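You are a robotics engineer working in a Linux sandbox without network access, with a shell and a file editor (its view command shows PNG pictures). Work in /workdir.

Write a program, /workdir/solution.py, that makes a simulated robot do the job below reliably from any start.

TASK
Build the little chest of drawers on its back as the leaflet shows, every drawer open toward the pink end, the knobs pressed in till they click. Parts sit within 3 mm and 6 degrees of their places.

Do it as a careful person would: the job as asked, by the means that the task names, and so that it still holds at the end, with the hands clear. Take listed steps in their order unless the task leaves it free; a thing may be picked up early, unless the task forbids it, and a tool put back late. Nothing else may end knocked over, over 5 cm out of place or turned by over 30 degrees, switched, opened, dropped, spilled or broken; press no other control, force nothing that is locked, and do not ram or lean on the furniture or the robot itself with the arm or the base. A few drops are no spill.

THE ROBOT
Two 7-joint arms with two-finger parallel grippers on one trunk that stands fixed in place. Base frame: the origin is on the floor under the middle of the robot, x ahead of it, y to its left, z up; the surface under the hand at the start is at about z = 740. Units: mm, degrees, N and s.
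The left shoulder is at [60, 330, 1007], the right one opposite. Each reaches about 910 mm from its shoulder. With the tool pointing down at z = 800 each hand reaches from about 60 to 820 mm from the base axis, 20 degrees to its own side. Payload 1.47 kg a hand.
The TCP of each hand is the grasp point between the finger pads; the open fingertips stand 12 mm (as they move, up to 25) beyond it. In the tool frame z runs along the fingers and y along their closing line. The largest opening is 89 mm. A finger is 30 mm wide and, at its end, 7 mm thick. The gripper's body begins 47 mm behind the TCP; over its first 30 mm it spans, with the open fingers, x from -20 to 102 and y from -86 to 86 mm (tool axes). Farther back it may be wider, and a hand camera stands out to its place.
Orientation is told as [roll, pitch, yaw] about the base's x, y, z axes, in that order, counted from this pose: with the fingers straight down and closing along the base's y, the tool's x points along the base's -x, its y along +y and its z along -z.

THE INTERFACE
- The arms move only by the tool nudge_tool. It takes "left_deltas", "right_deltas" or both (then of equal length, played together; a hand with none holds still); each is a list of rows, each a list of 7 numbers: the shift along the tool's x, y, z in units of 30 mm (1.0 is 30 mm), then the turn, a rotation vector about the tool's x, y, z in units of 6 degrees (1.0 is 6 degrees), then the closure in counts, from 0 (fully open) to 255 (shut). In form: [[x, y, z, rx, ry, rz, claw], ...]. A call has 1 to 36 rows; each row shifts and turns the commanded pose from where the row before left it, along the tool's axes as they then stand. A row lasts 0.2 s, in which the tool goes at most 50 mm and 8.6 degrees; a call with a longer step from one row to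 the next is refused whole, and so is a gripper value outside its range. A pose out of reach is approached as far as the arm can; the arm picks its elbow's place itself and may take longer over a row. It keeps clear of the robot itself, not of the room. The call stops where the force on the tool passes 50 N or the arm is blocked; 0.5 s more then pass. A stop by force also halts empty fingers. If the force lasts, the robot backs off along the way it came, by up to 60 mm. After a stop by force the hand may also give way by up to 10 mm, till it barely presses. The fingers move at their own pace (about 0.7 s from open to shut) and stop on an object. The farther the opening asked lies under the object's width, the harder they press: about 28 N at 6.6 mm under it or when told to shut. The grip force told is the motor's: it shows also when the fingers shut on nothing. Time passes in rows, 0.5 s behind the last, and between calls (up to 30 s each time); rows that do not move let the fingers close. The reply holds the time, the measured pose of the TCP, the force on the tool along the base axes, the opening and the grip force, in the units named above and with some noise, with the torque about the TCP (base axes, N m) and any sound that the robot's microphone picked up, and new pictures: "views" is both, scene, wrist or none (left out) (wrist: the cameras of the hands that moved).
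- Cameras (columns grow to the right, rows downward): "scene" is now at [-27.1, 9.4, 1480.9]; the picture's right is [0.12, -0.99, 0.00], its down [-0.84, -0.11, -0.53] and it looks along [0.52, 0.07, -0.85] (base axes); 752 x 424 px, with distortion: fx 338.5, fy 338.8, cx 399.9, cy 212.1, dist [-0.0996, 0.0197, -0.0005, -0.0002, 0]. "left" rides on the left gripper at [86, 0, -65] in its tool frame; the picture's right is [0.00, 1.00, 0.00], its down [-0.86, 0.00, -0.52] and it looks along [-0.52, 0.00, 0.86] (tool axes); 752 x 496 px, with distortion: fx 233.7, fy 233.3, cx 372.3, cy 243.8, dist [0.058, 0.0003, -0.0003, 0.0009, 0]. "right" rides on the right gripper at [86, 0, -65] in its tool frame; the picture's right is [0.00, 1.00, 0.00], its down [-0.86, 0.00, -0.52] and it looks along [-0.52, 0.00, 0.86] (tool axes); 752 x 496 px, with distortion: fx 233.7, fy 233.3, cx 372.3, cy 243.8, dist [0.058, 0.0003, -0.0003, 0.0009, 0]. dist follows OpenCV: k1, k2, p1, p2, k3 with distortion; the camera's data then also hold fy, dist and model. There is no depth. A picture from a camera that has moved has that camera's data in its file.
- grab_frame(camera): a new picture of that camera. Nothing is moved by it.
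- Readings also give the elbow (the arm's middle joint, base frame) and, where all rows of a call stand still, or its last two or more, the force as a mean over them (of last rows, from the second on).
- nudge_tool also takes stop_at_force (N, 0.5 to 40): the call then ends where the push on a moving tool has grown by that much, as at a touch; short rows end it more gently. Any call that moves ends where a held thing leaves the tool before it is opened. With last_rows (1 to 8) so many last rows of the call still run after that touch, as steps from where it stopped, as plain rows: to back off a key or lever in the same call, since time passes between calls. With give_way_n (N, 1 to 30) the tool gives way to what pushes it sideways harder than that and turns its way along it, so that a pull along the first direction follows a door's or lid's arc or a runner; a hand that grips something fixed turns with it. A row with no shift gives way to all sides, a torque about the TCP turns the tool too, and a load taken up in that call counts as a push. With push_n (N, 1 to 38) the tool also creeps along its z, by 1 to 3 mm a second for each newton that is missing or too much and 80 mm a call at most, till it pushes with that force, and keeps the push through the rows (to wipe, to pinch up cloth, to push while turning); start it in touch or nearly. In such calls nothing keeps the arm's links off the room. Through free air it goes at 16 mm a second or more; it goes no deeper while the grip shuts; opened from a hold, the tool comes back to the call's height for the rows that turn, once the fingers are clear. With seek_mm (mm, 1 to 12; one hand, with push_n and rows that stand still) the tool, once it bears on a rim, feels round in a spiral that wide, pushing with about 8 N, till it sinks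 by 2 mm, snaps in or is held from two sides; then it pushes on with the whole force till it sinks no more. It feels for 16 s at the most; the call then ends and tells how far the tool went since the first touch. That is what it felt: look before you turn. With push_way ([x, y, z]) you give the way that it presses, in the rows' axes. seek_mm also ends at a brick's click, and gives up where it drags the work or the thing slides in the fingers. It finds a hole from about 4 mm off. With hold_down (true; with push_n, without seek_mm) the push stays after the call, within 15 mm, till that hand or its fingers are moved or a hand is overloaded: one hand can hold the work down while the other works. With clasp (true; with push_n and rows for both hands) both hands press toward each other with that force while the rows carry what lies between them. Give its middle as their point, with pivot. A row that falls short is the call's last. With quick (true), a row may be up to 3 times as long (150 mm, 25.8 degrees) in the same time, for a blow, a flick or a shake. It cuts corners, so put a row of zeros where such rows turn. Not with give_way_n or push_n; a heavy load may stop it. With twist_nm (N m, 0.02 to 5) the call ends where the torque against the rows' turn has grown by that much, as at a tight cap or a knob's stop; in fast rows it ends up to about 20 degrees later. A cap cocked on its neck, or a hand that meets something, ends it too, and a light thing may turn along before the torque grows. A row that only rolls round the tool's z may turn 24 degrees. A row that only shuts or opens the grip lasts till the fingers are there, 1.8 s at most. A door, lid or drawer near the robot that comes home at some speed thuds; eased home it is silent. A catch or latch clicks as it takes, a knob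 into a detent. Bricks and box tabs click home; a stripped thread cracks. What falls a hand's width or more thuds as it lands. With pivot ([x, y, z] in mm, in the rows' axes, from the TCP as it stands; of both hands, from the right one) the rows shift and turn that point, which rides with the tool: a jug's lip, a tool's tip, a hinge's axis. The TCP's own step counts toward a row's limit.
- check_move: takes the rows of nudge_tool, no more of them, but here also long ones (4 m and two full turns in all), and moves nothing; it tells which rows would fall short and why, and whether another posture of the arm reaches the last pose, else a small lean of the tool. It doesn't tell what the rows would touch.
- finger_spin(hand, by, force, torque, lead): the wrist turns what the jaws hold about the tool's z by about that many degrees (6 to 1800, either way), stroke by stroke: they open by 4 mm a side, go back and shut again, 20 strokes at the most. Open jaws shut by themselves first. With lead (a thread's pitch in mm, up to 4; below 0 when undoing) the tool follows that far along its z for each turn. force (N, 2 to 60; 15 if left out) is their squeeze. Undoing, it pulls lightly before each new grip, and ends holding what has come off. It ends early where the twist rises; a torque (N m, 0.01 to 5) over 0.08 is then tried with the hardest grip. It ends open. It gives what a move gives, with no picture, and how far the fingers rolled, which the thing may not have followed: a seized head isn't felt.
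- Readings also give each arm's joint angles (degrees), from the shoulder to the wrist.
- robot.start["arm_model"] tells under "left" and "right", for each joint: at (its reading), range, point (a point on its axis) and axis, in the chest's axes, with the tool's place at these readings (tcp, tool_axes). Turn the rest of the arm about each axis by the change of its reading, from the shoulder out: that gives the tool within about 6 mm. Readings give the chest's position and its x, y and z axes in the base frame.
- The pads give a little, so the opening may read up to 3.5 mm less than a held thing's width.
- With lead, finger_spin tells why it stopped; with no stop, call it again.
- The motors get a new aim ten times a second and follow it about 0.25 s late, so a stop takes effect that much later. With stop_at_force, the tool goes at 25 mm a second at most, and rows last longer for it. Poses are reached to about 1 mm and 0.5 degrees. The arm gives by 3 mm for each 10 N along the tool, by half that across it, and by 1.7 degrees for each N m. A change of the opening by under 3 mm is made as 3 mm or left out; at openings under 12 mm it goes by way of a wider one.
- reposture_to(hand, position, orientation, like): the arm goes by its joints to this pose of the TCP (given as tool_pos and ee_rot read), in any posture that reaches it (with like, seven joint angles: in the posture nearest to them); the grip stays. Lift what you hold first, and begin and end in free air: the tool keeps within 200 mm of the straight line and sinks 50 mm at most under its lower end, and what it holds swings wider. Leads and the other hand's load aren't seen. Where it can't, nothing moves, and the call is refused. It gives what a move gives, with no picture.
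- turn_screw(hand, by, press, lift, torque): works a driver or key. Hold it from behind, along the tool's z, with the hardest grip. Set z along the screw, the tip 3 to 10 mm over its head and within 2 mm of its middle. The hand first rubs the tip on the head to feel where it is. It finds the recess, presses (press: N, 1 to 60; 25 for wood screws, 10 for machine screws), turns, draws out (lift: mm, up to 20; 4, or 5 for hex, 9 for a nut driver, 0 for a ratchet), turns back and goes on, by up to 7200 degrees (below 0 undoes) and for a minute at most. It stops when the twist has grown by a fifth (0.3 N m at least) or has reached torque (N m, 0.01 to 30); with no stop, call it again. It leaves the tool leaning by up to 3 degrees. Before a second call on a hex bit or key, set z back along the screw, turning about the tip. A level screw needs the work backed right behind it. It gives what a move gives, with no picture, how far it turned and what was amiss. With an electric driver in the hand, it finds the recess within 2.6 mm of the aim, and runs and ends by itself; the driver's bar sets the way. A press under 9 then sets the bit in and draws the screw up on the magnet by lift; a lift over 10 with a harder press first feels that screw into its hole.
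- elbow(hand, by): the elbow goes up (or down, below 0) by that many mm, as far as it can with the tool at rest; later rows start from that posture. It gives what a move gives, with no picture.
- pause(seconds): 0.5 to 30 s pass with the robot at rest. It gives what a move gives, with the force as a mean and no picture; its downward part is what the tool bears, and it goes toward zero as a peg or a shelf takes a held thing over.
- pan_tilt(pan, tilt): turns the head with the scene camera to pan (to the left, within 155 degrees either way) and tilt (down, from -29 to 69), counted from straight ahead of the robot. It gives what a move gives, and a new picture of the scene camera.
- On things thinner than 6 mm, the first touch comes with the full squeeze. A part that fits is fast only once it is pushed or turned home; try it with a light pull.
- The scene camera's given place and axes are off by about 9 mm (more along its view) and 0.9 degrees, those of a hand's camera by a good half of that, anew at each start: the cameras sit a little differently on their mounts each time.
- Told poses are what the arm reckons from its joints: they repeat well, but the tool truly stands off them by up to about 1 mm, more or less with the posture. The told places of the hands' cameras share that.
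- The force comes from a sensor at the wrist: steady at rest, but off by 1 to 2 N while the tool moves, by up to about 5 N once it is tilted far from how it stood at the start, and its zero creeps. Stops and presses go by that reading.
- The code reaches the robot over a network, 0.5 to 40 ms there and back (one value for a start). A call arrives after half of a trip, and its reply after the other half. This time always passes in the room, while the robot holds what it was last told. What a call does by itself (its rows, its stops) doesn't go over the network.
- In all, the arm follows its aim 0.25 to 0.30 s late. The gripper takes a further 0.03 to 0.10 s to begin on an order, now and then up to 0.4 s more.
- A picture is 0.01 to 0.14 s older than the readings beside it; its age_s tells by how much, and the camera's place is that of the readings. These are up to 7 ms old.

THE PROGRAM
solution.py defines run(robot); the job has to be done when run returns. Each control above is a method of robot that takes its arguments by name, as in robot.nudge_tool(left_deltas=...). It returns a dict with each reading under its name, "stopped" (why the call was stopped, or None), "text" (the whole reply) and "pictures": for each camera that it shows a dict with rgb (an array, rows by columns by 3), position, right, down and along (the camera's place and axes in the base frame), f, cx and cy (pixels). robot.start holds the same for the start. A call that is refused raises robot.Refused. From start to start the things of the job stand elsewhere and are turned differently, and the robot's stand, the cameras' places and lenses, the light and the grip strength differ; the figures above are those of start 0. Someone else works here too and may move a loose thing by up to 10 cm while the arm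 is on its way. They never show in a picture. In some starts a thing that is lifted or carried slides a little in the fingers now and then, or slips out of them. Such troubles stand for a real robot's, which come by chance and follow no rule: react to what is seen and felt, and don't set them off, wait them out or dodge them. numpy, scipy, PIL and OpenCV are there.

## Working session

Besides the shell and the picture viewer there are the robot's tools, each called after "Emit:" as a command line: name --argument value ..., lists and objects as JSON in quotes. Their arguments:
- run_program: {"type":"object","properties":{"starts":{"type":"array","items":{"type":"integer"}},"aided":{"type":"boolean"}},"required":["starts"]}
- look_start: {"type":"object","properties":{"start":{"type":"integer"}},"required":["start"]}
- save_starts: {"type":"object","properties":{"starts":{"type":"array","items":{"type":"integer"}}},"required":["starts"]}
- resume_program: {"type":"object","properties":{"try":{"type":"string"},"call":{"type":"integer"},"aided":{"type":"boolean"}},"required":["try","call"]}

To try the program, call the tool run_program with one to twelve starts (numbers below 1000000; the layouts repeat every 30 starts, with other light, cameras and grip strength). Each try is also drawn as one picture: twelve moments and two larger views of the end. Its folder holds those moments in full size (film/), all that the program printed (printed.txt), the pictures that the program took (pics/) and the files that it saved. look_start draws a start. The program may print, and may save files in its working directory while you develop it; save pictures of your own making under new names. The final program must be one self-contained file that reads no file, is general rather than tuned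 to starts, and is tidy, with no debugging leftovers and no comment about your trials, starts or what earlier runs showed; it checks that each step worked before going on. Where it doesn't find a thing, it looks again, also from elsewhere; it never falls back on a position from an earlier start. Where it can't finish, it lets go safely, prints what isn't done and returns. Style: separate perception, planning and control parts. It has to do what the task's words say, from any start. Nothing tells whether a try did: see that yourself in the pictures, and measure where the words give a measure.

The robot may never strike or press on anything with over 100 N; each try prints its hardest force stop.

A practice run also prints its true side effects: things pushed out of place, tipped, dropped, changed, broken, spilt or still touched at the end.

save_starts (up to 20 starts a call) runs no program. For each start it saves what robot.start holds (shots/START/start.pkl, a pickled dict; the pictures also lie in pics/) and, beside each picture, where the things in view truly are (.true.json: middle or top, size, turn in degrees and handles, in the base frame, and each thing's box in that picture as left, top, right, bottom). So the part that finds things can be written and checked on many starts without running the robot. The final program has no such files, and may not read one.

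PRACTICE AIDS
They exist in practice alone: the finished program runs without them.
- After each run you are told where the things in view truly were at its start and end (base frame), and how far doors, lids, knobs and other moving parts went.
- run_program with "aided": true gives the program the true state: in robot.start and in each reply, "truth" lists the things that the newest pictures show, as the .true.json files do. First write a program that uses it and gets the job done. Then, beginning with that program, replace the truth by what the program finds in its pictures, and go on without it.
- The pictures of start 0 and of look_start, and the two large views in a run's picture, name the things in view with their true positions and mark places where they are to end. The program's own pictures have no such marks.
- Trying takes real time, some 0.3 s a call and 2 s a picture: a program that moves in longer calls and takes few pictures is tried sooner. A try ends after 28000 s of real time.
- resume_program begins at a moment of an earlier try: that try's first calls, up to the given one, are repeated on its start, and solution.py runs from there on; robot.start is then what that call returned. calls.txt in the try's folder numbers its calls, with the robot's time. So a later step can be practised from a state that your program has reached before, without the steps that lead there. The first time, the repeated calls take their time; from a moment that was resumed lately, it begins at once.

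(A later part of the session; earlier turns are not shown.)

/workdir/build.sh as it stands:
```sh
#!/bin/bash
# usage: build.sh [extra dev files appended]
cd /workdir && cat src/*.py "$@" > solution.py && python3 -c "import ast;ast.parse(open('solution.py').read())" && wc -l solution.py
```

Emit:
run_program --starts '[189,159,160,149]' --aided true

```text
start 189: the program ran to its end; ended at 3335 s after 1739 calls; force stops 0; side effects: none; picture: runs/076_start189/film.png
truly, at the start (base frame, mm): gold chest back middle [552.0, 86.0, 748.0], turned -81.0 degrees; blue chest sleeve middle [499.0, 334.0, 770.0], turned 31.0 degrees; two-slot divider middle [639.0, 300.0, 776.0], turned -90.0 degrees; one-slot divider middle [676.0, 300.0, 776.0], turned -90.0 degrees; one-slot divider middle [712.0, 300.0, 776.0], turned -90.0 degrees; pink little drawer middle [390.0, -68.0, 770.0], turned 67.0 degrees; pink little drawer middle [517.0, -40.0, 770.0], turned -92.0 degrees; white little drawer middle [462.0, -130.0, 770.0], turned -71.0 degrees; white little drawer middle [543.0, -129.0, 770.0], turned -51.0 degrees; teal little drawer middle [469.0, -231.0, 770.0], turned -108.0 degrees; teal little drawer middle [582.0, -220.0, 770.0], turned 57.0 degrees; drawer knob middle [655.0, 200.0, 747.0], turned -154.0 degrees; drawer knob middle [625.0, -88.0, 747.0], turned 130.0 degrees; drawer knob middle [617.0, -36.0, 747.0], turned -58.0 degrees; drawer knob middle [784.0, -193.0, 747.0], turned 157.0 degrees; drawer knob middle [600.0, -282.0, 747.0], turned 155.0 degrees
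truly, at the end (base frame, mm): 
truly, parts that move: brown postal box right front ear turns from 90 (shut) to 0 (open) degrees: 0 at the start, 0 to 0 on the way, 0 at the end; brown postal box front wall turns from 90 (shut) to 0 (open) degrees: -0 at the start, -0 to -0 on the way, -0 at the end; brown postal box right side turns from 90 (shut) to 0 (open) degrees: 0 at the start, 0 to 0 on the way, 0 at the end; brown postal box left front ear turns from 90 (shut) to 0 (open) degrees: 0 at the start, 0 to 0 on the way, 0 at the end; brown postal box left side turns from 90 (shut) to 0 (open) degrees: 0 at the start, 0 to 0 on the way, 0 at the end; brown postal box wall top turns from 90 (shut) to 0 (open) degrees: 0 at the start, 0 to 0 on the way, 0 at the end; brown postal box inner wall turns from 90 (shut) to 0 (open) degrees: 0 at the start, 0 to 0 on the way, 0 at the end
Setback: the left hand was stopped: stopped in row 4 (left hand): the held thing left the tool; the commanded pose is now the measured one
Setback: the cross divider is not where it was
Setback: the cross divider does not go in
Setback: the cross divider does not go in
Setback: the fingers shut to 0.0 mm on the cross divider
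Setback: the cross divider is not where it was
Setback: the cross divider is not where it was
Setback: the fingers shut to 7.7 mm on the cross divider
Setback: the cross divider is not where it was
Setback: the cross divider is not where it was
Setback: the cross divider is not where it was
Setback: the fingers shut to 6.5 mm on the cross divider
Setback: the right hand met something on its way round the cross divider
Setback: the right hand was stopped: stopped in row 3 (left hand): the held thing left the tool; the commanded pose is now the measured one
Setback: the chest is not where it was
Setback: the sleeve was not found
Setback: the sleeve was not found
Setback: the sleeve was not found
Setback: the sleeve was not found
Setback: the sleeve was not found
Setback: the sleeve was not found
Setback: the sleeve was not found
Not built in: pink drawer, pink drawer, teal drawer, teal drawer, white drawer, white drawer, cross divider, knob, knob, knob, knob, knob, knob.

start 159: the program ran to its end; ended at 377 s after 220 calls; force stops 0; side effects: none; picture: runs/076_start159/film.png
truly, at the start (base frame, mm): gold chest back middle [552.0, 86.0, 748.0], turned -81.0 degrees; blue chest sleeve middle [499.0, 334.0, 770.0], turned 31.0 degrees; two-slot divider middle [639.0, 300.0, 776.0], turned -90.0 degrees; one-slot divider middle [676.0, 300.0, 776.0], turned -90.0 degrees; one-slot divider middle [712.0, 300.0, 776.0], turned -90.0 degrees; pink little drawer middle [390.0, -68.0, 770.0], turned 67.0 degrees; pink little drawer middle [517.0, -40.0, 770.0], turned -92.0 degrees; white little drawer middle [462.0, -130.0, 770.0], turned -71.0 degrees; white little drawer middle [543.0, -129.0, 770.0], turned -51.0 degrees; teal little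 drawer middle [469.0, -231.0, 770.0], turned -108.0 degrees; teal little drawer middle [582.0, -220.0, 770.0], turned 57.0 degrees; drawer knob middle [655.0, 200.0, 747.0], turned -154.0 degrees; drawer knob middle [625.0, -88.0, 747.0], turned 130.0 degrees; drawer knob middle [617.0, -36.0, 747.0], turned -58.0 degrees; drawer knob middle [784.0, -193.0, 747.0], turned 157.0 degrees; drawer knob middle [600.0, -282.0, 747.0], turned 155.0 degrees
truly, at the end (base frame, mm): gold chest back middle [553.0, 85.0, 748.0], turned -80.0 degrees; blue chest sleeve middle [553.0, 85.0, 773.0], turned 100.0 degrees; two-slot divider middle [553.0, 84.0, 773.0], turned 10.0 degrees; one-slot divider middle [531.0, 81.0, 773.0], turned 100.0 degrees; one-slot divider middle [574.0, 88.0, 773.0], turned 100.0 degrees; pink little drawer middle [517.0, -40.0, 770.0], turned -92.0 degrees; white little drawer middle [462.0, -130.0, 770.0], turned -71.0 degrees; white little drawer middle [543.0, -129.0, 770.0], turned -51.0 degrees; teal little drawer middle [469.0, -231.0, 770.0], turned -108.0 degrees; teal little drawer middle [582.0, -220.0, 770.0], turned 57.0 degrees; drawer knob middle [655.0, 200.0, 747.0], turned -154.0 degrees; drawer knob middle [625.0, -88.0, 747.0], turned 130.0 degrees; drawer knob middle [617.0, -36.0, 747.0], turned -58.0 degrees; drawer knob middle [784.0, -193.0, 747.0], turned 157.0 degrees; drawer knob middle [600.0, -282.0, 747.0], turned 155.0 degrees; drawer knob middle [727.0, 47.0, 747.0], turned -42.0 degrees
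Not built in: pink drawer, pink drawer, teal drawer, teal drawer, white drawer, white drawer, knob, knob, knob, knob, knob, knob.

start 160: the program ran to its end; ended at 340 s after 184 calls; force stops 0; side effects: none; picture: runs/076_start160/film.png
truly, at the start (base frame, mm): gold chest back middle [550.0, 167.0, 748.0], turned -30.0 degrees; blue chest sleeve middle [476.0, 391.0, 770.0], turned 64.0 degrees; two-slot divider middle [589.0, 350.0, 776.0], turned -90.0 degrees; one-slot divider middle [626.0, 350.0, 776.0], turned -90.0 degrees; one-slot divider middle [662.0, 350.0, 776.0], turned -90.0 degrees; pink little drawer middle [373.0, 48.0, 770.0], turned -109.0 degrees; pink little drawer middle [455.0, 8.0, 770.0], turned -87.0 degrees; white little drawer middle [531.0, 18.0, 770.0], turned -88.0 degrees; white little drawer middle [478.0, -90.0, 770.0], turned -81.0 degrees; teal little drawer middle [417.0, -218.0, 770.0], turned 72.0 degrees; teal little drawer middle [560.0, -173.0, 770.0], turned 179.0 degrees; drawer knob middle [544.0, -86.0, 747.0], turned -65.0 degrees; drawer knob middle [589.0, -2.0, 747.0], turned 166.0 degrees; drawer knob middle [669.0, 139.0, 747.0], turned -78.0 degrees; drawer knob middle [745.0, -190.0, 747.0], turned -1.0 degrees; drawer knob middle [820.0, -85.0, 747.0], turned -14.0 degrees
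truly, at the end (base frame, mm): gold chest back middle [550.0, 167.0, 748.0], turned -30.0 degrees; blue chest sleeve middle [551.0, 167.0, 773.0], turned 150.0 degrees; two-slot divider middle [551.0, 167.0, 773.0], turned -120.0 degrees; one-slot divider middle [561.0, 186.0, 773.0], turned -30.0 degrees; one-slot divider middle [540.0, 149.0, 773.0], turned -30.0 degrees; pink little drawer middle [373.0, 48.0, 770.0], turned -109.0 degrees; pink little drawer middle [455.0, 8.0, 770.0], turned -87.0 degrees; white little drawer middle [531.0, 18.0, 770.0], turned -88.0 degrees; white little drawer middle [478.0, -90.0, 770.0], turned -81.0 degrees; teal little drawer middle [417.0, -218.0, 770.0], turned 72.0 degrees; teal little drawer middle [560.0, -173.0, 770.0], turned 179.0 degrees; drawer knob middle [544.0, -86.0, 747.0], turned -65.0 degrees; drawer knob middle [669.0, 139.0, 747.0], turned -78.0 degrees; drawer knob middle [745.0, -190.0, 747.0], turned -1.0 degrees; drawer knob middle [820.0, -85.0, 747.0], turned -14.0 degrees; drawer knob middle [591.0, 34.0, 747.0], turned -20.0 degrees
Not built in: pink drawer, pink drawer, teal drawer, teal drawer, white drawer, white drawer, knob, knob, knob, knob, knob, knob.

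start 149: the program ran to its end; ended at 333 s after 185 calls; force stops 0; side effects: none; picture: runs/076_start149/film.png
truly, at the start (base frame, mm): gold chest back middle [692.0, 191.0, 748.0], turned 2.0 degrees; blue chest sleeve middle [488.0, 244.0, 770.0], turned -161.0 degrees; two-slot divider middle [639.0, 400.0, 776.0], turned -90.0 degrees; one-slot divider middle [676.0, 400.0, 776.0], turned -90.0 degrees; one-slot divider middle [712.0, 400.0, 776.0], turned -90.0 degrees; pink little drawer middle [455.0, 76.0, 770.0], turned 94.0 degrees; pink little drawer middle [535.0, 46.0, 770.0], turned -98.0 degrees; white little drawer middle [425.0, -20.0, 770.0], turned 34.0 degrees; white little drawer middle [566.0, -34.0, 770.0], turned 14.0 degrees; teal little drawer middle [470.0, -165.0, 770.0], turned 30.0 degrees; teal little drawer middle [557.0, -158.0, 770.0], turned -78.0 degrees; drawer knob middle [630.0, -12.0, 747.0], turned 120.0 degrees; drawer knob middle [596.0, 217.0, 747.0], turned 86.0 degrees; drawer knob middle [634.0, 28.0, 747.0], turned -156.0 degrees; drawer knob middle [716.0, -205.0, 747.0], turned -169.0 degrees; drawer knob middle [606.0, -84.0, 747.0], turned 2.0 degrees
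truly, at the end (base frame, mm): gold chest back middle [691.0, 191.0, 748.0], turned 2.0 degrees; blue chest sleeve middle [692.0, 191.0, 773.0], turned 2.0 degrees; two-slot divider middle [692.0, 191.0, 773.0], turned -88.0 degrees; one-slot divider middle [692.0, 169.0, 773.0], turned 2.0 degrees; one-slot divider middle [691.0, 212.0, 773.0], turned 2.0 degrees; pink little drawer middle [455.0, 76.0, 770.0], turned 94.0 degrees; pink little drawer middle [535.0, 46.0, 770.0], turned -98.0 degrees; white little drawer middle [425.0, -20.0, 770.0], turned 34.0 degrees; white little drawer middle [566.0, -34.0, 770.0], turned 14.0 degrees; teal little drawer middle [470.0, -165.0, 770.0], turned 30.0 degrees; teal little drawer middle [557.0, -158.0, 770.0], turned -78.0 degrees; drawer knob middle [596.0, 217.0, 747.0], turned 86.0 degrees; drawer knob middle [634.0, 28.0, 747.0], turned -156.0 degrees; drawer knob middle [716.0, -205.0, 747.0], turned -169.0 degrees; drawer knob middle [606.0, -84.0, 747.0], turned 2.0 degrees; drawer knob middle [597.0, 45.0, 747.0], turned -101.0 degrees
Not built in: pink drawer, pink drawer, teal drawer, teal drawer, white drawer, white drawer, knob, knob, knob, knob, knob, knob.
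```

```bash
cd /workdir && ./build.sh; grep -h "APART\|RACK" runs/076*/dev.txt | sed 's/array//g' | cut -c1-200; cat dev/lg.sh; grep -n "PLAN\|FAILED\|STOP\|HEARD\|anyhow\|STATE\|LEANT" runs/076_start189/dev.txt | grep -v STATE | sed 's/cpu *[0-9]*//; s/^[0-9]*://' | cut -c1-210 | head -75
```

```text
3112 solution.py
  29   49s cpu  12 p14  RACK HIDDEN
  72  142s cpu  34 p25  RACKSEEK True 3
  81  168s cpu  41 p28  APART True [([639., 399., 776.]), ([712., 399., 776.]), ([676., 399., 776.])] [([638.5, 399.3, 775.6]), ([711.7, 399.3, 776. ]), ([675.7, 399.2, 776. ])]
  51   84s cpu  17 p15  RACKSEEK True 3
 112  203s cpu  44 p30  APART True [([639., 300., 776.]), ([676., 300., 776.]), ([712., 300., 776.])] [([639.4, 300.2, 776. ]), ([676. , 300.2, 776. ]), ([712.2, 300.5, 776. ])]
  31   53s cpu  10 p14  RACK HIDDEN
  72  143s cpu  36 p25  RACKSEEK True 3
  81  168s cpu  44 p28  APART True [([589., 350., 776.]), ([626., 350., 776.]), ([662., 350., 776.])] [([589. , 350. , 775.8]), ([625.8, 349.7, 776. ]), ([661.8, 349.6, 776. ])]
  42   72s cpu  15 p15  RACKSEEK True 3
  75  152s cpu  36 p23  APART True [([676., 266., 776.]), ([642., 295., 776.]), ([713., 301., 776.])] [([642. , 300.1, 776. ]), ([676.2, 278.4, 776. ]), ([713.1, 300.1, 776. ])]
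#!/bin/bash
# lg.sh run [from call] [to call] [all]: the log without the routine lines
pat="follow|seek |STATE|calibrated|free err|  at |height "; [ -n "$4" ] && pat="STATE|calibrated|free err|follow (pink|teal|white|long|cross)|height (pink|teal|white|long|cross|sleeve)"
awk -v a=${2:-0} -v b=${3:-99999} '$1>=a && $1<=b' /workdir/runs/$1/dev.txt | grep -vE "$pat" | sed -E 's/ +[0-9]+s cpu +[0-9]+ / /; s/ P\[.*//; s/ +/ /g; s/\[ /[/g; s/ \]/]/g' | head -${N:-70} | cut -c1-150
  42   72s  p15  PLAN build in sleeve [499.11 335.88 770.  ] left g12 c0.0 place [0. 0.] 0
  75  152s  p23  PLAN build in long divider [641.99 300.06 776.01] left g1 c0.0 place [0. 0.] -90
 113  209s  p34  PLAN build in cross divider [676.19 278.42 776.04] left g2 c0.0 place [  0.  -21.5] 0
 166  285s  p48  STOP nudge_tool stopped in row 4 (left hand): the held thing left the tool; the commanded pose is now the measured one
 166  285s  p48  FAILED the left hand was stopped: stopped in row 4 (left hand): the held thing left the tool; the commanded pose is now the measured one
 184  313s  p51  anyhow cross divider True [576.07  90.44 773.17] up[ 0.   -0.01  1.  ] terr [1.07 0.44 0.17] -0.4 P[49, 50, 51] near[576.  90. 818.] [0.55, 0.33, 0.35, 0.37, 0.5, 0.64, 0.06, 0.26, 0.25, 0.35]
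 191  332s  p53  anyhow cross divider True [ 488.45 -583.27  741.5 ] up[-0. -1. -0.] terr [ -86.55 -673.27  -31.5 ] -12.7 P[52, 53, 49, 50] near[576.  90. 773.] [0.32, 0.51, 0.25, 0.44, 0.48, 0.55, 0.55, 0.62, 
 191  332s  p53  PLAN set down cross divider [ 488.45 -583.27  741.5 ] right g39 c46.8 spot [639.95  28.97 804.45]
 196  355s  p54  FAILED the cross divider is not where it was
 207  372s  p57  anyhow cross divider False [ 488.45 -583.27  741.5 ] up[-0. -1. -0.] terr [ -86.55 -673.27  -31.5 ] -12.7 P[55, 56, 57] near[ 488. -583.  742.] [0.25, 0.28, 0.22, 0.18, 0.18, 0.17, 0.19]
 226  414s  p63  anyhow cross divider False [ 488.45 -583.27  741.5 ] up[-0. -1. -0.] terr [ -86.55 -673.27  -31.5 ] -12.7 P[61, 62, 63] near[ 490. -590.  742.] [0.28, 0.27, 0.29, 0.27, 0.28, 0.17, 0.18]
 234  433s  p66  anyhow cross divider False [ 488.45 -583.27  741.5 ] up[-0. -1. -0.] terr [ -86.55 -673.27  -31.5 ] -12.7 P[64, 65, 66] near[ 492. -522.  776.] [0.33, 0.3, 0.3, 0.29, 0.3, 0.16, 0.12, 0.19]
 241  451s  p68  anyhow cross divider True [708.64 300.46 779.06] up[0.03 0.09 1.  ] terr [-3.36  0.46  3.06] 0.7 P[67, 68] near[494. 362. 740.] [0.56, 0.65, 0.46, 0.38, 0.36, 0.0]
 248  468s  p70  anyhow cross divider True [711.5  299.15 779.1 ] up[-0.05  0.05  1.  ] terr [-0.5  -0.85  3.1 ] -0.1 P[69, 70, 67, 68] near[709. 300. 779.] [0.55, 0.6, 0.3, 0.32, 0.29, 0.42, 0.44]
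 248  468s  p70  PLAN build in cross divider [711.5  299.15 779.1 ] left g1 c0.0 place [ 0.  21.5] 0
 330  588s  p92  FAILED the cross divider does not go in
 335  594s  p92  PLAN hand over cross divider [530.2   80.25 848.88] left g- c16.3 spot [ 492.87 -129.99  950.34] HANDOVER g12
 354  630s  p97  PLAN hand over cross divider [ 495.98 -103.96  950.12] right g- c8.9 spot [ 493.98 -130.    949.99] HANDOVER g0
 371  658s  p102 PLAN build in cross divider [494.83 -81.1  946.55] left g0 c0.0 place [  0.  -21.5] 180
 462  771s  p136 FAILED the cross divider does not go in
 467  776s  p136 PLAN hand over cross divider [571.04  85.35 859.63] left g- c16.9 spot [495.41 -29.96 952.8 ] HANDOVER g14
 487  817s  p141 PLAN hand over cross divider [491.86  -7.8  945.94] right g- c8.1 spot [ 494.07 -130.    950.09] HANDOVER g0
 503  852s  p146 PLAN build in cross divider [ 497.38 -107.89  957.64] left g0 c0.0 place [ 0.  21.5] 0
 523  887s  p151 PLAN build in cross divider [712.03 300.05 776.01] left g1 c0.0 place [  0.  -21.5] 0
 537  909s  p153 FAILED the fingers shut to 0.0 mm on the cross divider
 551  931s  p156 anyhow cross divider True [572.48 102.92 814.87] up[0.52 0.14 0.85] terr [-0.52 17.92 41.87] -5.0 P[154, 155, 156] near[711. 293. 776.] [0.34, 0.41, 0.33, 0.34, 0.33, 0.02, 0.0, 0.01, 0.02, 0.4
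 558  950s  p158 anyhow cross divider True [ 487.9  -585.67  741.5 ] up[-0.  1. -0.] terr [ -43.1  -665.67  -31.5 ] -11.6 P[157, 158, 154, 155] near[572. 103. 815.] [0.32, 0.28, 0.36, 0.27, 0.27, 0.43, 0.2, 0.4
 558  950s  p158 PLAN set down cross divider [ 487.9  -585.67  741.5 ] right g27 c46.6 spot [588.99  61.76 804.31]
 563  975s  p159 FAILED the cross divider is not where it was
 574  992s  p162 anyhow cross divider False [ 487.9  -585.67  741.5 ] up[-0.  1. -0.] terr [ -43.1  -665.67  -31.5 ] -11.6 P[160, 161, 162] near[ 488. -586.  742.] [0.23, 0.25, 0.22, 0.23, 0.22, 0.16, 0.16]
 593 1035s  p168 anyhow cross divider False [ 487.9  -585.67  741.5 ] up[-0.  1. -0.] terr [ -43.1  -665.67  -31.5 ] -11.6 P[166, 167, 168] near[ 490. -590.  742.] [0.21, 0.23, 0.21, 0.25, 0.23, 0.13, 0.17]
 601 1055s  p171 anyhow cross divider False [ 487.9  -585.67  741.5 ] up[-0.  1. -0.] terr [ -43.1  -665.67  -31.5 ] -11.6 P[169, 170, 171] near[ 470. -542.  776.] [0.22, 0.22, 0.24, 0.28, 0.26, 0.17, 0.07, 0.1
 608 1072s  p173 anyhow cross divider False [ 487.9  -585.67  741.5 ] up[-0.  1. -0.] terr [ -43.1  -665.67  -31.5 ] -11.6 P[172, 173] near[494. 362. 740.] [0.0]
 616 1088s  p175 anyhow cross divider True [809.53 182.96 808.36] up[-0.99 -0.03 -0.16] terr [236.53  97.96  35.36] 29.9 P[174, 175] near[744. 362. 740.] [0.21, 0.32, 0.28, 0.35, 0.53, 0.01, 0.0, 0.0]
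 623 1106s  p177 anyhow cross divider True [ 658.03 -593.19  738.96] up[0.05 1.   0.01] terr [  85.03 -678.19  -34.04] -6.8 P[176, 177, 174, 175] near[810. 183. 808.] [0.17, 0.08, 0.09, 0.09, 0.12, 0.13, 0.41, 
 623 1106s  p177 PLAN set down cross divider [ 658.03 -593.19  738.96] right g27 c46.6 spot [588.99  61.76 804.31]
 628 1128s  p178 FAILED the cross divider is not where it was
 640 1147s  p181 anyhow cross divider False [ 658.03 -593.19  738.96] up[0.05 1.   0.01] terr [  85.03 -678.19  -34.04] -6.8 P[179, 180, 181] near[ 658. -593.  739.] [0.34, 0.23, 0.19, 0.18, 0.29, 0.09, 0.3]
 659 1190s  p187 anyhow cross divider False [ 658.03 -593.19  738.96] up[0.05 1.   0.01] terr [  85.03 -678.19  -34.04] -6.8 P[185, 186, 187] near[ 490. -590.  742.] [0.23, 0.21, 0.25, 0.25, 0.18, 0.12, 0.17]
 667 1208s  p190 anyhow cross divider False [ 658.03 -593.19  738.96] up[0.05 1.   0.01] terr [  85.03 -678.19  -34.04] -6.8 P[188, 189, 190] near[ 470. -560.  776.] [0.28, 0.27, 0.28, 0.29, 0.3, 0.14, 0.17]
 674 1226s  p192 anyhow cross divider False [ 658.03 -593.19  738.96] up[0.05 1.   0.01] terr [  85.03 -678.19  -34.04] -6.8 P[191, 192] near[494. 362. 740.] [0.0]
 683 1243s  p194 anyhow cross divider False [ 658.03 -593.19  738.96] up[0.05 1.   0.01] terr [  85.03 -678.19  -34.04] -6.8 P[193, 194] near[744. 362. 740.] [0.26, 0.14, 0.26, 0.31, 0.25, 0.0, 0.0, 0.0]
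 691 1260s  p197 anyhow cross divider True [573.3   86.12 773.86] up[ 0. -0.  1.] terr [0.3  1.12 0.86] -0.1 P[195, 196, 197] near[494. 108. 740.] [0.41, 0.48, 0.4, 0.46, 0.45, 0.53, 0.41, 0.52]
 698 1279s  p199 anyhow cross divider True [583.56  87.7  775.54] up[ 0.   -0.35  0.94] terr [10.56  2.7   2.54] -0.1 P[198, 199, 195, 196] near[573.  86. 774.] [0.4, 0.42, 0.44, 0.41, 0.53, 0.5, 0.5, 0.4, 0.45
 698 1279s  p199 PLAN build in cross divider [583.56  87.7  775.54] right g1 c0.5 place [  0.  -21.5] 0
 708 1306s  p201 FAILED the fingers shut to 7.7 mm on the cross divider
 722 1329s  p204 anyhow cross divider True [561.61  81.38 778.46] up[-0.    0.53  0.85] terr [-14.39  -4.62   5.46] -0.4 P[202, 203, 204] near[583.  87. 776.] [0.34, 0.33, 0.5, 0.37, 0.49, 0.25, 0.32, 0.28, 0.5
 729 1348s  p206 anyhow cross divider True [ 659.24 -582.9   741.5 ] up[-0.  1. -0.] terr [  83.24 -668.9   -31.5 ] -7.1 P[205, 206, 202, 203] near[562.  81. 778.] [0.32, 0.34, 0.31, 0.35, 0.3, 0.25, 0.42, 0.42
 729 1348s  p206 PLAN set down cross divider [ 659.24 -582.9   741.5 ] right g27 c46.5 spot [588.7   61.64 804.31]
 734 1369s  p207 FAILED the cross divider is not where it was
 745 1387s  p210 anyhow cross divider False [ 659.24 -582.9   741.5 ] up[-0.  1. -0.] terr [  83.24 -668.9   -31.5 ] -7.1 P[208, 209, 210] near[ 659. -583.  741.] [0.16, 0.23, 0.19, 0.13, 0.18, 0.13, 0.2]
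 763 1429s  p216 anyhow cross divider False [ 659.24 -582.9   741.5 ] up[-0.  1. -0.] terr [  83.24 -668.9   -31.5 ] -7.1 P[214, 215, 216] near[ 490. -590.  742.] [0.23, 0.27, 0.23, 0.26, 0.24, 0.15, 0.17]
 771 1448s  p219 anyhow cross divider False [ 659.24 -582.9   741.5 ] up[-0.  1. -0.] terr [  83.24 -668.9   -31.5 ] -7.1 P[217, 218, 219] near[ 470. -542.  776.] [0.22, 0.22, 0.23, 0.24, 0.26, 0.16, 0.07, 0.14
 778 1466s  p221 anyhow cross divider False [ 659.24 -582.9   741.5 ] up[-0.  1. -0.] terr [  83.24 -668.9   -31.5 ] -7.1 P[220, 221] near[494. 362. 740.] [0.0]
 787 1483s  p223 anyhow cross divider True [810.9  180.24 811.14] up[ 1.    0.03 -0.03] terr [234.9   94.24  38.14] 70.9 P[222, 223] near[744. 362. 740.] [0.29, 0.19, 0.22, 0.46, 0.57, 0.01, 0.0, 0.0]
 794 1501s  p225 anyhow cross divider True [ 659.32 -593.67  741.5 ] up[-0.  1. -0.] terr [  83.32 -679.67  -31.5 ] -7.8 P[224, 225, 222, 223] near[811. 180. 811.] [0.17, 0.13, 0.16, 0.11, 0.14, 0.08, 0.39, 0.4
 794 1501s  p225 PLAN set down cross divider [ 659.32 -593.67  741.5 ] right g27 c46.6 spot [588.7   61.64 804.31]
 799 1522s  p226 FAILED the cross divider is not where it was
 811 1541s  p229 anyhow cross divider False [ 659.32 -593.67  741.5 ] up[-0.  1. -0.] terr [  83.32 -679.67  -31.5 ] -7.8 P[227, 228, 229] near[ 659. -594.  742.] [0.26, 0.28, 0.26, 0.32, 0.22, 0.08, 0.19]
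 830 1586s  p235 anyhow cross divider False [ 659.32 -593.67  741.5 ] up[-0.  1. -0.] terr [  83.32 -679.67  -31.5 ] -7.8 P[233, 234, 235] near[ 490. -590.  742.] [0.24, 0.22, 0.22, 0.2, 0.22, 0.13, 0.16]
 838 1606s  p238 anyhow cross divider False [ 659.32 -593.67  741.5 ] up[-0.  1. -0.] terr [  83.32 -679.67  -31.5 ] -7.8 P[236, 237, 238] near[ 470. -542.  776.] [0.24, 0.23, 0.24, 0.37, 0.28, 0.15, 0.09, 0.17
 845 1623s  p240 anyhow cross divider False [ 659.32 -593.67  741.5 ] up[-0.  1. -0.] terr [  83.32 -679.67  -31.5 ] -7.8 P[239, 240] near[494. 362. 740.] [0.0]
 855 1641s  p242 anyhow cross divider False [ 659.32 -593.67  741.5 ] up[-0.  1. -0.] terr [  83.32 -679.67  -31.5 ] -7.8 P[241, 242] near[744. 362. 740.] [0.17, 0.29, 0.12, 0.27, 0.11, 0.01, 0.0, 0.0]
 863 1659s  p245 anyhow cross divider True [587.36  89.44 805.25] up[-0.01  1.    0.01] terr [11.36  3.44 32.25] -0.3 P[243, 244, 245] near[494. 108. 740.] [0.39, 0.45, 0.39, 0.41, 0.52, 0.43, 0.45, 0.22]
 870 1678s  p247 anyhow cross divider True [565.84  83.23 798.89] up[-0.91  0.4  -0.06] terr [-10.16  -2.77  25.89] 9.0 P[246, 247, 243, 244] near[587.  89. 805.] [0.49, 0.33, 0.27, 0.39, 0.34, 0.3, 0.36, 0.4, 
 870 1678s  p247 PLAN hand over cross divider [565.84  83.23 798.89] left g19 c9.1 spot [494.    21.21 928.79] HANDOVER g0
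 874 1695s  p248 FAILED the cross divider is not where it was
 884 1710s  p251 anyhow cross divider True [576.69  86.23 773.8 ] up[-0.   -0.01 -1.  ] terr [0.69 0.23 0.8 ] -0.5 P[249, 250, 251] near[566.  83. 799.] [0.37, 0.29, 0.42, 0.38, 0.34, 0.57, 0.18, 0.36, 0.5]
 889 1724s  p253 anyhow cross divider True [565.04  87.86 775.83] up[ 0.    0.37 -0.93] terr [-10.96   1.86   2.83] -0.4 P[252, 253, 249, 250] near[577.  86. 774.] [0.31, 0.33, 0.33, 0.55, 0.45, 0.5, 0.5, 0.49,
 889 1724s  p253 PLAN hand over cross divider [565.04  87.86 775.83] left g13 c10.1 spot [554.01 -70.   950.  ] HANDOVER g0
 897 1743s  p255 FAILED the fingers shut to 6.5 mm on the cross divider
 910 1761s  p258 anyhow cross divider True [559.41  86.88 777.35] up[ 0.01  0.48 -0.87] terr [-14.59   1.88   4.35] -0.1 P[256, 257, 258] near[566.  84. 776.] [0.42, 0.38, 0.33, 0.55, 0.33, 0.33, 0.27, 0.17, 0.
 915 1775s  p260 anyhow cross divider True [564.89  87.37 775.05] up[-0.    0.3  -0.95] terr [-9.11  2.37  2.05] -0.3 P[259, 260, 256, 257] near[559.  87. 777.] [0.35, 0.34, 0.29, 0.46, 0.52, 0.33, 0.46, 0.36, 
 915 1775s  p260 PLAN hand over cross divider [564.89  87.37 775.05] left g14 c9.7 spot [494.01 -70.   950.  ] HANDOVER g0
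 935 1813s  p265 FAILED the right hand met something on its way round the cross divider
```

```bash
cd /workdir && awk '$1>=113 && $1<=167' runs/076_start189/dev.txt | grep -v "STATE\|follow sleeve\|  at " | sed -E 's/ +[0-9]+s cpu +[0-9]+ / /; s/ +/ /g' | cut -c1-170; cat src/42_fallen.py; python3 dev/pv.py 076_start189 35,36,38,46,48,50,52,53 1 150,60,600,420
```

```text
 113 p34 height sleeve -0.13477712180724666
 113 p34 height long divider 0.21143869829643336
 113 p34 PLAN build in cross divider [676.19 278.42 776.04] left g2 c0.0 place [ 0. -21.5] 0
 116 p35 follow cross divider True m0.78 d3.4/1.2 terr [ -1.21 -18.73 0.14] -0.1 
 118 p36 follow cross divider True m0.81 d3.1/0.7 terr [ -1.65 -15.7 0.17] -0.0 
 120 p36 guard 4 free err[ 0.49 -0.3 0.61 0.2 -0.05 0.21] F[-0.1 0.1 0.2]
 121 p36 shut 3.1 g24.8
 130 p38 held2 cross divider d[-0.29 -0.08 -1.21 0.25 0.11 0.24] terr [ 2.7 -15.6 0.87] -0.4
 133 p40 held2 cross divider d[-10.33 -0.41 0.18 0.14 0.04 0.05] terr [ 1.26 -4.94 0.78] -0.5
 135 p40 guard 3 stop err[-0. -0.39 4.09 0.12 0.28 -0.29] F[-0.1 0. 0. ]
 138 p42 held2 cross divider d[-5.54 0.16 -0.05 0.05 -0.09 -0.21] terr [0.82 0.44 0.27] -0.3
 140 p42 guard 3 stop err[ 0.14 -0.36 2.73 0.1 0.02 0.19] F[-0.1 0.2 -0.3]
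 143 p44 held2 cross divider d[-0.05 -0.03 0.11 -0.06 -0.05 -0.01] terr [0.48 0.92 0.29] 0.2
 145 p44 guard 3 free err[ 0.12 -0.6 0.63 0.13 -0.16 -0.06] F[-0.3 0. -0.2]
 146 p44 guard 5 stop err[ 0.42 -0.8 13.33 0.14 -0.26 -0.06] F[-0.1 0.1 0.6]
 148 p44 guard 5 stop err[-0.53 -0.6 13.13 0.14 -0.26 -0.06] F[-0.2 0.2 0.4]
 150 p44 guard 5 stop err[-0.2 -0.68 13.23 0.14 -0.26 -0.06] F[0. 0. 0.2]
 153 p46 held2 cross divider d[ 0.41 -0.08 5.01 0.1 -1.41 -0.05] terr [0.82 0.66 0.78] -0.2
 155 p46 guard 3 stop err[-0.11 -1.4 3.64 0.13 -0.14 -0.06] F[-0.4 0.4 1.1]
 158 p48 held2 cross divider d[ 0.08 0.04 0.25 -0.09 0.09 0.07] terr [ 0.78 0.43 -0.24] -0.3
 160 p48 guard 3 free err[-0.51 -0.95 -0.15 0.22 -0.02 -0.05] F[ 0.1 0.1 -0.4]
 161 p48 guard 5 stop err[-0.31 -1.65 8.05 0.22 -0.02 -0.05] F[-0.1 0. 0.5]
 163 p48 guard 5 stop err[-0.97 -1.25 7.95 0.22 -0.02 -0.05] F[0.1 0.2 0.5]
 165 p48 guard 5 stop err[-0.73 -0.82 7.95 0.22 -0.02 -0.05] F[-0.1 0.1 0.5]
 166 p48 STOP nudge_tool stopped in row 4 (left hand): the held thing left the tool; the commanded pose is now the measured one
 166 p48 FAILED the left hand was stopped: stopped in row 4 (left hand): the held thing left the tool; the commanded pose is now the measured one
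 167 p48 shut 0.0 g20.3

# ======================================================================================
# Perception: finding a part that has fallen and may lie anyhow
# ======================================================================================


class Witness:
    """What one picture says about a part with these paints, where the things already known don't hide it."""

    def __init__(self, picture, paints, known):
        self.picture = picture
        height, width = picture.rgb.shape[:2]
        pixels = np.stack(np.meshgrid(np.arange(width), np.arange(height)), -1).astype(np.float32)
        self.paint = cv2.GaussianBlur(picture.painted(pixels, paints).astype(np.float32), (0, 0), 0.8)
        coarse = pixels[1::3, 1::3]
        rays = np.array_split(picture.eye + picture.rays(coarse), 40)
        depth = np.concatenate([(known + picture.screens).reach(picture.eye, batch) for batch in rays])
        depth = np.minimum(depth, 3000).reshape(coarse.shape[:2]).astype(np.float32)
        self.depth = cv2.resize(depth, (width, height), interpolation=cv2.INTER_NEAREST)
        self.depth[[0, 1, -2, -1]] = self.depth[:, [0, 1, -2, -1]] = 0

    def _sight(self, points):
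        pixels, way = self.picture.project(points), points - self.picture.eye
        ahead = way @ self.picture.frame[:3, 2] > 10
        return pixels, ahead & (np.linalg.norm(way, axis=-1) < sample(self.depth, pixels))

    def paint_at(self, points):
        """For each point: how surely it has the paint, and whether it is in open view."""
        pixels, seen = self._sight(points)
        return sample(self.paint, pixels) * seen, seen

    def score(self, shape, frames, blur):
        """For each pose of a shape's middle: how well paint fills the shape and edges run along its hull."""
        paint, seen = self.paint_at(apply_each(frames, shape.core - shape.middle))
        points, ways, sides = hull_edges(shape)
        pixels, plain = self._sight(apply_each(frames, points))
        along = unit(self.picture.project(apply_each(frames, points + ways)) - pixels)
        eyes = np.einsum("nji,nj->ni", frames[:, :3, :3], self.picture.eye - frames[:, :3, 3])
        plain &= ((eyes[:, None] - points) * sides > 0).any(2)
        edges = self.picture.edge_strength(pixels, along[..., ::-1] * (1, -1), blur)
        return (2 * paint - seen).mean(1) + 3 * (plain * (edges - 0.15)).mean(1)


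@functools.lru_cache(maxsize=None)
def hull_edges(shape):
    """Points on the edges of a shape's hull, from its middle, with their directions and the faces that meet there."""
    rows = []
    for axis, signs in itertools.product(range(3), itertools.product((-1, 1), repeat=2)):
        way, sides, count = np.eye(3)[axis], np.insert(signs, axis, 0), round(shape.half[axis] / shape.half.sum() * 13)
        rows += [((sides + way * (2 * k + 1 - count) / count) * shape.half, way, sides) for k in range(count)]
    return [np.array(column, float) for column in zip(*rows)]


def painted_space(witnesses, near, reach, cell):
    """Points over the table round a place, and for each the share of the pictures that show the paint there."""
    grid = Grid.around(near, reach, cell)
    points = np.array([grid.at(TABLE + level) for level in np.arange(1.5, 2 * DEPTH, cell)])
    paint, seen = np.sum([witness.paint_at(points) for witness in witnesses], 0)
    return points, paint / np.maximum(seen, 2)


def tumbled_poses(witnesses, shape, near, reach):
    """Poses round a place that a box-like part may have, the likeliest first: many guesses each climb to their best."""
    points, share = painted_space(witnesses, near, reach, 4.0)
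    spots, dice, count = points[share > 0.75], np.random.default_rng(0), 8000
    if len(spots) < 10:
        return []
    corners, swing = shape.hull.corners()[0] - shape.middle, math.degrees(1 / np.linalg.norm(shape.half))

    def rated(frames, blur):
        frames[:, 2, 3] += np.maximum(TABLE - apply_each(frames, corners)[..., 2].min(1), 0)
        return np.concatenate([sum(w.score(shape, batch, blur) for w in witnesses)
                               for batch in np.array_split(frames, len(frames) // 500 + 1)])

    def best_distinct(frames, scores, count, apart):
        frames, kept = frames[np.argsort(-scores)], []
        traits = np.c_[frames[:, :3, 3], np.einsum("nij,j,nkj->nik", frames[:, :3, :3], shape.half / 2,
                                                   frames[:, :3, :3]).reshape(-1, 9)]
        free = np.ones(len(frames), bool)
        while free.any() and len(kept) < count:
            kept.append(free.argmax())
            free &= np.linalg.norm(traits - traits[kept[-1]], axis=1) > apart
        return frames[kept]

    tilts = dice.normal(0, 1, (count, 3)) * dice.choice((2.0, 12.0, 40.0), (count, 1))
    frames = twists(np.c_[dice.choice(spots, count), tilts])
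    frames = frames @ twists(np.outer(dice.uniform(0, 360, count), np.eye(6)[5]))
    frames[:, :3, :3] = frames[:, :3, :3] @ dice.choice(QUARTER_TURNS, count)
    scores = rated(frames, 4.0)
    for count, tries, step, blur in ((300, 5, 7.0, 4.0), (120, 10, 3.5, 2.5), (40, 25, 1.8, 1.2), (12, 40, 0.8, 0.0)):
        frames = best_distinct(frames, scores, count, 2 * step + 2)
        scores, rows = rated(frames, blur), np.arange(len(frames))
        for _ in range(10):
            size = tries * len(frames), 6
            steps = dice.normal(0, step, size) * dice.choice((0, 0.4, 1.2), size)
            guesses = np.tile(frames, (tries, 1, 1)) @ twists(steps * np.repeat((1, swing), 3))
            options = np.r_[scores, rated(guesses, blur)].reshape(tries + 1, -1)
            frames = np.r_[frames, guesses].reshape(tries + 1, -1, 4, 4)[options.argmax(0), rows]
            scores = options.max(0)
    return list(best_distinct(frames, scores, 5, 4) @ pose(-shape.middle))


def knob_poses(witnesses, near, reach):
    """Rough resting poses for a knob round a place, on the table or on top of something."""
    points, share = painted_space(witnesses, near, reach, 2.5)
    merit, frames = ndimage.uniform_filter(share ** 2, 4), []
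    while merit.max() > 0.3 and len(frames) < 8:
        centre = points.reshape(-1, 3)[merit.argmax()]
        around = np.linalg.norm(points - centre, axis=-1)
        centre = np.average(points[around < 14], 0, share[around < 14] ** 4)
        level = centre[2] - TABLE - KNOB_RADIUS
        level = next((known for known in (0, FLOOR + DEPTH) if abs(level - known) < 4), max(level, 0))
        frames += [shift(*centre[:2], level) @ rest for rest, _ in RESTS["knob"]]
        merit[around < 22] = 0
    return frames


def levelled(frame, shape, anyhow=False):
    """The pose set exactly on the table, if one of the shape's faces lies about there; or else as it would settle."""
    axis = (np.abs(frame[2, :3]) / shape.half).argmax()
    normal, middle = frame[:3, axis] * np.sign(frame[2, axis]), apply(frame, shape.middle)
    if not anyhow and (normal[2] < math.cos(math.radians(2)) or middle[2] - shape.half[axis] > TABLE + 1.3):
        return frame
    axes = rotation(unit(np.cross(normal, UP)) * math.degrees(math.acos(min(normal[2], 1)))) @ frame[:3, :3]
    return pose((*middle[:2], TABLE + shape.half[axis]), axes) @ pose(-shape.middle)
```

View /workdir/v/a.png

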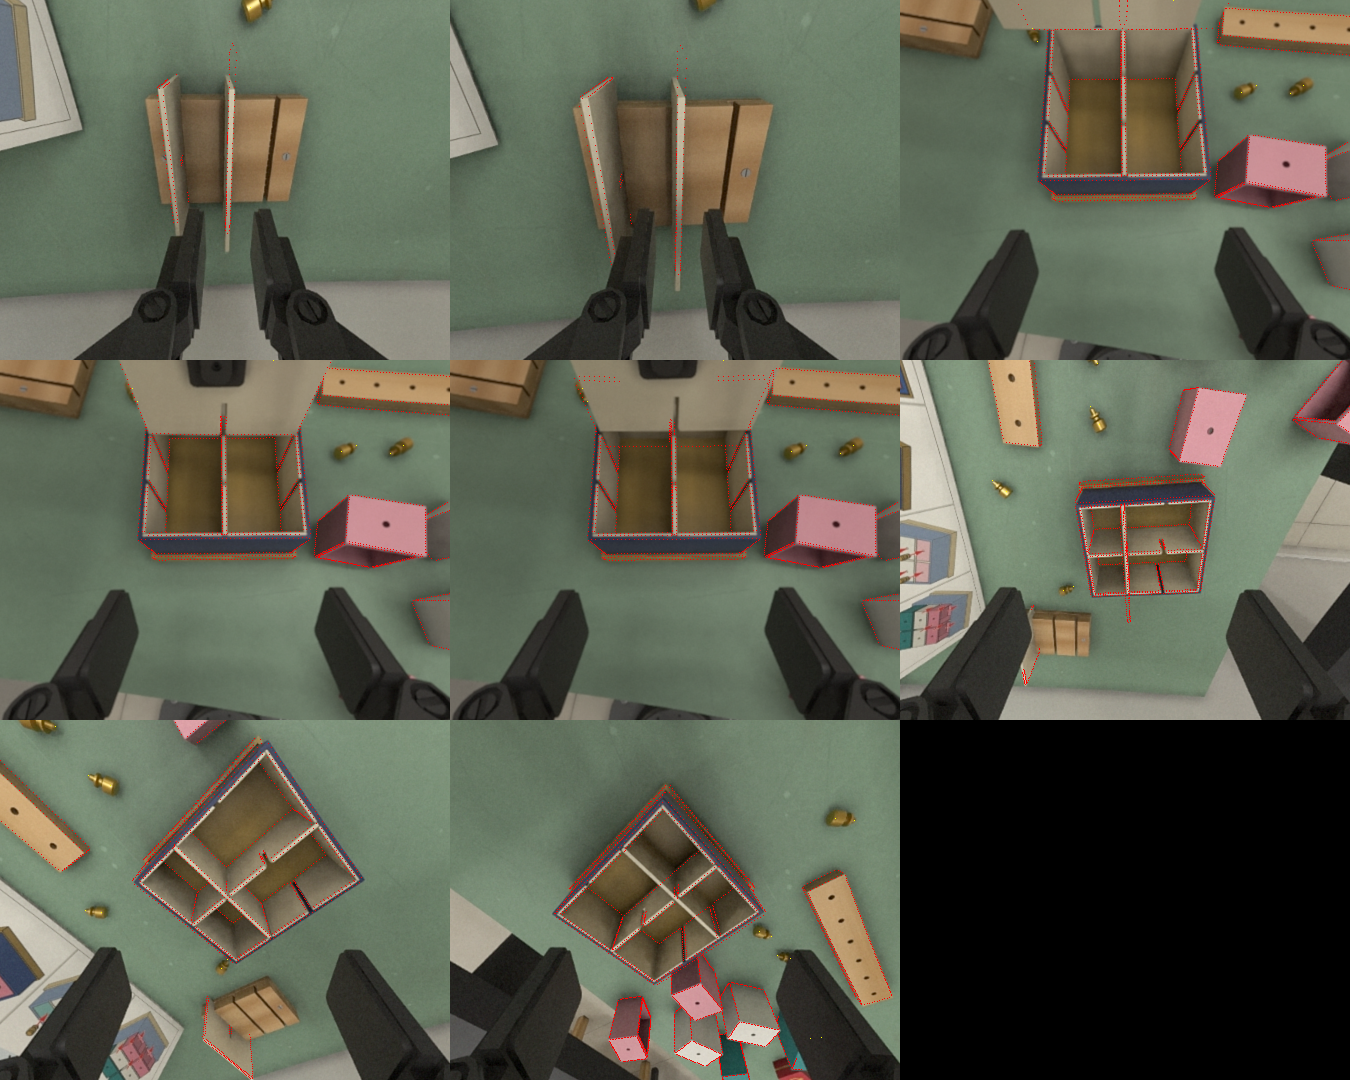

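```bash
cd /workdir && awk '$1>=935 && $1<=1030' runs/076_start189/dev.txt | grep -v "STATE\|  at \|follow pink\|follow white\|follow knob" | sed -E 's/ +[0-9]+s cpu +[0-9]+ / /; s/ +/ /g' | cut -c1-170 | head -50
```

```text
 935 p265 guard 4 stop err[ 1.9 -44.88 -7.13 0.03 0.78 -0.87] F[-1.1 -1.9 -1.8]
 935 p265 FAILED the right hand met something on its way round the cross divider
 938 p265 shut 2.9 g24.4
 938 p265 PLAN hand over cross divider [507.04 -87.79 953.98] left g- c8.4 spot [494.04 -70. 949.94] HANDOVER g2
 942 p266 held1 cross divider d[ 0.13 -1.08 -0. 0.45 0.01 0.02] terr [ -1.51 -13.31 11.98] 1.8
 947 p268 held2 cross divider d[ 0. -0. 0. 0. -0. 0.] terr [ -5.61 -15.41 11.98] 3.7
 948 p268 STOP nudge_tool stopped in row 3 (left hand): the held thing left the tool; the commanded pose is now the measured one
 948 p268 FAILED the right hand was stopped: stopped in row 3 (left hand): the held thing left the tool; the commanded pose is now the measured one
 951 p268 shut 0.0 g20.5
 962 p271 anyhow cross divider True [416.88 11.06 770. ] up[-0. -0. -1.] terr [1.88 0.06 0. ] -0.4 P[269, 270, 271] near[ 496. -100. 951.] [0.69, 0.65, 0.55, 0.43, 0.44, 
 970 p273 anyhow cross divider True [416.14 11.32 770. ] up[ 0. 0. -1.] terr [1.14 0.32 0. ] -0.4 P[272, 273, 269, 270] near[417. 11. 770.] [0.71, 0.64, 0.6, 0.59, 0.6, 0
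 970 p273 follow sleeve False m0.20 d0.0/0.0 terr [ 68.72 194.63 -25.18] 13.7 
 970 p273 PLAN hand over cross divider [416.14 11.32 770. ] right g12 c9.9 spot [ 493.99 -130. 950. ] HANDOVER g0
 975 p274 follow cross divider True m0.98 d0.8/0.2 terr [ 0.39 -0.04 0. ] -0.6 
 977 p275 follow cross divider True m0.99 d0.5/0.2 terr [ 0.44 -0.54 0. ] -0.4 
 979 p275 guard 4 free err[ 0.36 -0.18 0.03 -0.03 0.22 0.01] F[ 0.6 0.5 -0.6]
 980 p275 shut 2.9 g24.9
 985 p276 held1 cross divider d[-0.55 -0.15 -0.03 0.21 0.24 -0.06] terr [ 0.17 -0.16 -0.6 ] 15.8
 989 p278 held2 cross divider d[-0.04 0.8 0.08 0.02 0.24 -0.46] terr [ 0.99 0.19 -0.53] -16.8
 991 p278 guard 4 free err[ 0.32 -0.28 0.02 0.06 -0.07 -0.22] F[-0.7 0.3 0.1]
 992 p278 shut 3.1 g24.5
 996 p280 held2 cross divider d[ 0.11 1.1 -0.21 0.09 0.43 -0.2 ] terr [-1.02 0.38 -0.31] 13.5
 996 p280 PLAN build in cross divider [493.98 -99.62 949.69] left g0 c0.0 place [ 0. -21.5] 0
1007 p282 follow sleeve False m0.20 d0.0/0.0 terr [ 69.72 194.63 -25.18] 13.7 
1007 p282 FAILED the chest is not where it was
1008 p282 shut 2.9 g25.0
1020 p285 seek sleeve False [552.72 82.63 772.82] up[0. 0. 1.] terr [ 69.72 194.63 -25.18] 13.7
1021 p285 REFUSED such method None 0 0 0
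```

```bash
cd /workdir && python3 dev/pv.py 076_start189 262,263,266,269,283,284 1 0,0,752,496 noov; python3 -c "
import cv2;i=cv2.imread('v/a.png');cv2.imwrite('v/a.png',cv2.resize(i,None,fx=.8,fy=.8,interpolation=cv2.INTER_AREA))"; awk '$1>=915 && $1<=934' runs/076_start189/dev.txt | grep -v "STATE\|follow pink\|follow white\|follow knob" | sed -E 's/ +[0-9]+s cpu +[0-9]+ / /; s/ +/ /g' | cut -c1-170 | head -30
```

```text
 915 p260 anyhow cross divider True [564.89 87.37 775.05] up[-0. 0.3 -0.95] terr [-9.11 2.37 2.05] -0.3 P[259, 260, 256, 257] near[559. 87. 777.] [0.35, 0.34, 0.29, 0.46,
 915 p260 follow sleeve True m0.86 d2.5/0.1 terr [ 0.72 0.63 -0.18] -0.3 
 915 p260 PLAN hand over cross divider [564.89 87.37 775.05] left g14 c9.7 spot [494.01 -70. 950. ] HANDOVER g0
 917 p260 at left [600. 52. 870.] q[ 24. 46. -0. 64. 9. 84. -60.]
 919 p261 follow cross divider True m0.98 d3.4/0.1 terr [-8.56 -1. 2.05] -0.2 
 921 p262 follow cross divider True m0.90 d0.3/0.0 terr [-8.52 -1.28 2.05] -0.2 
 923 p262 guard 4 free err[ 0.2 0.03 -0.17 0.02 -0.16 -0.12] F[-0.2 0.4 0. ]
 924 p262 shut 5.5 g26.7
 927 p262 at left [494. -61. 990.] q[ 20. 18. 1. 124. 106. 77. -143.]
 928 p263 held1 cross divider d[-0.93 -0.82 -0.03 -0.13 0.06 -0.12] terr [ 0.62 -1.1 -0.57] 52.9
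 931 p263 at right [ 495. -200. 928.] q[-19. 26. 3. 124. 75. 98. 30.]
 933 p265 held2 cross divider d[-0. 0. 0. -0. 0. -0.] terr [-14.43 -19.53 3.89] 80.9
```

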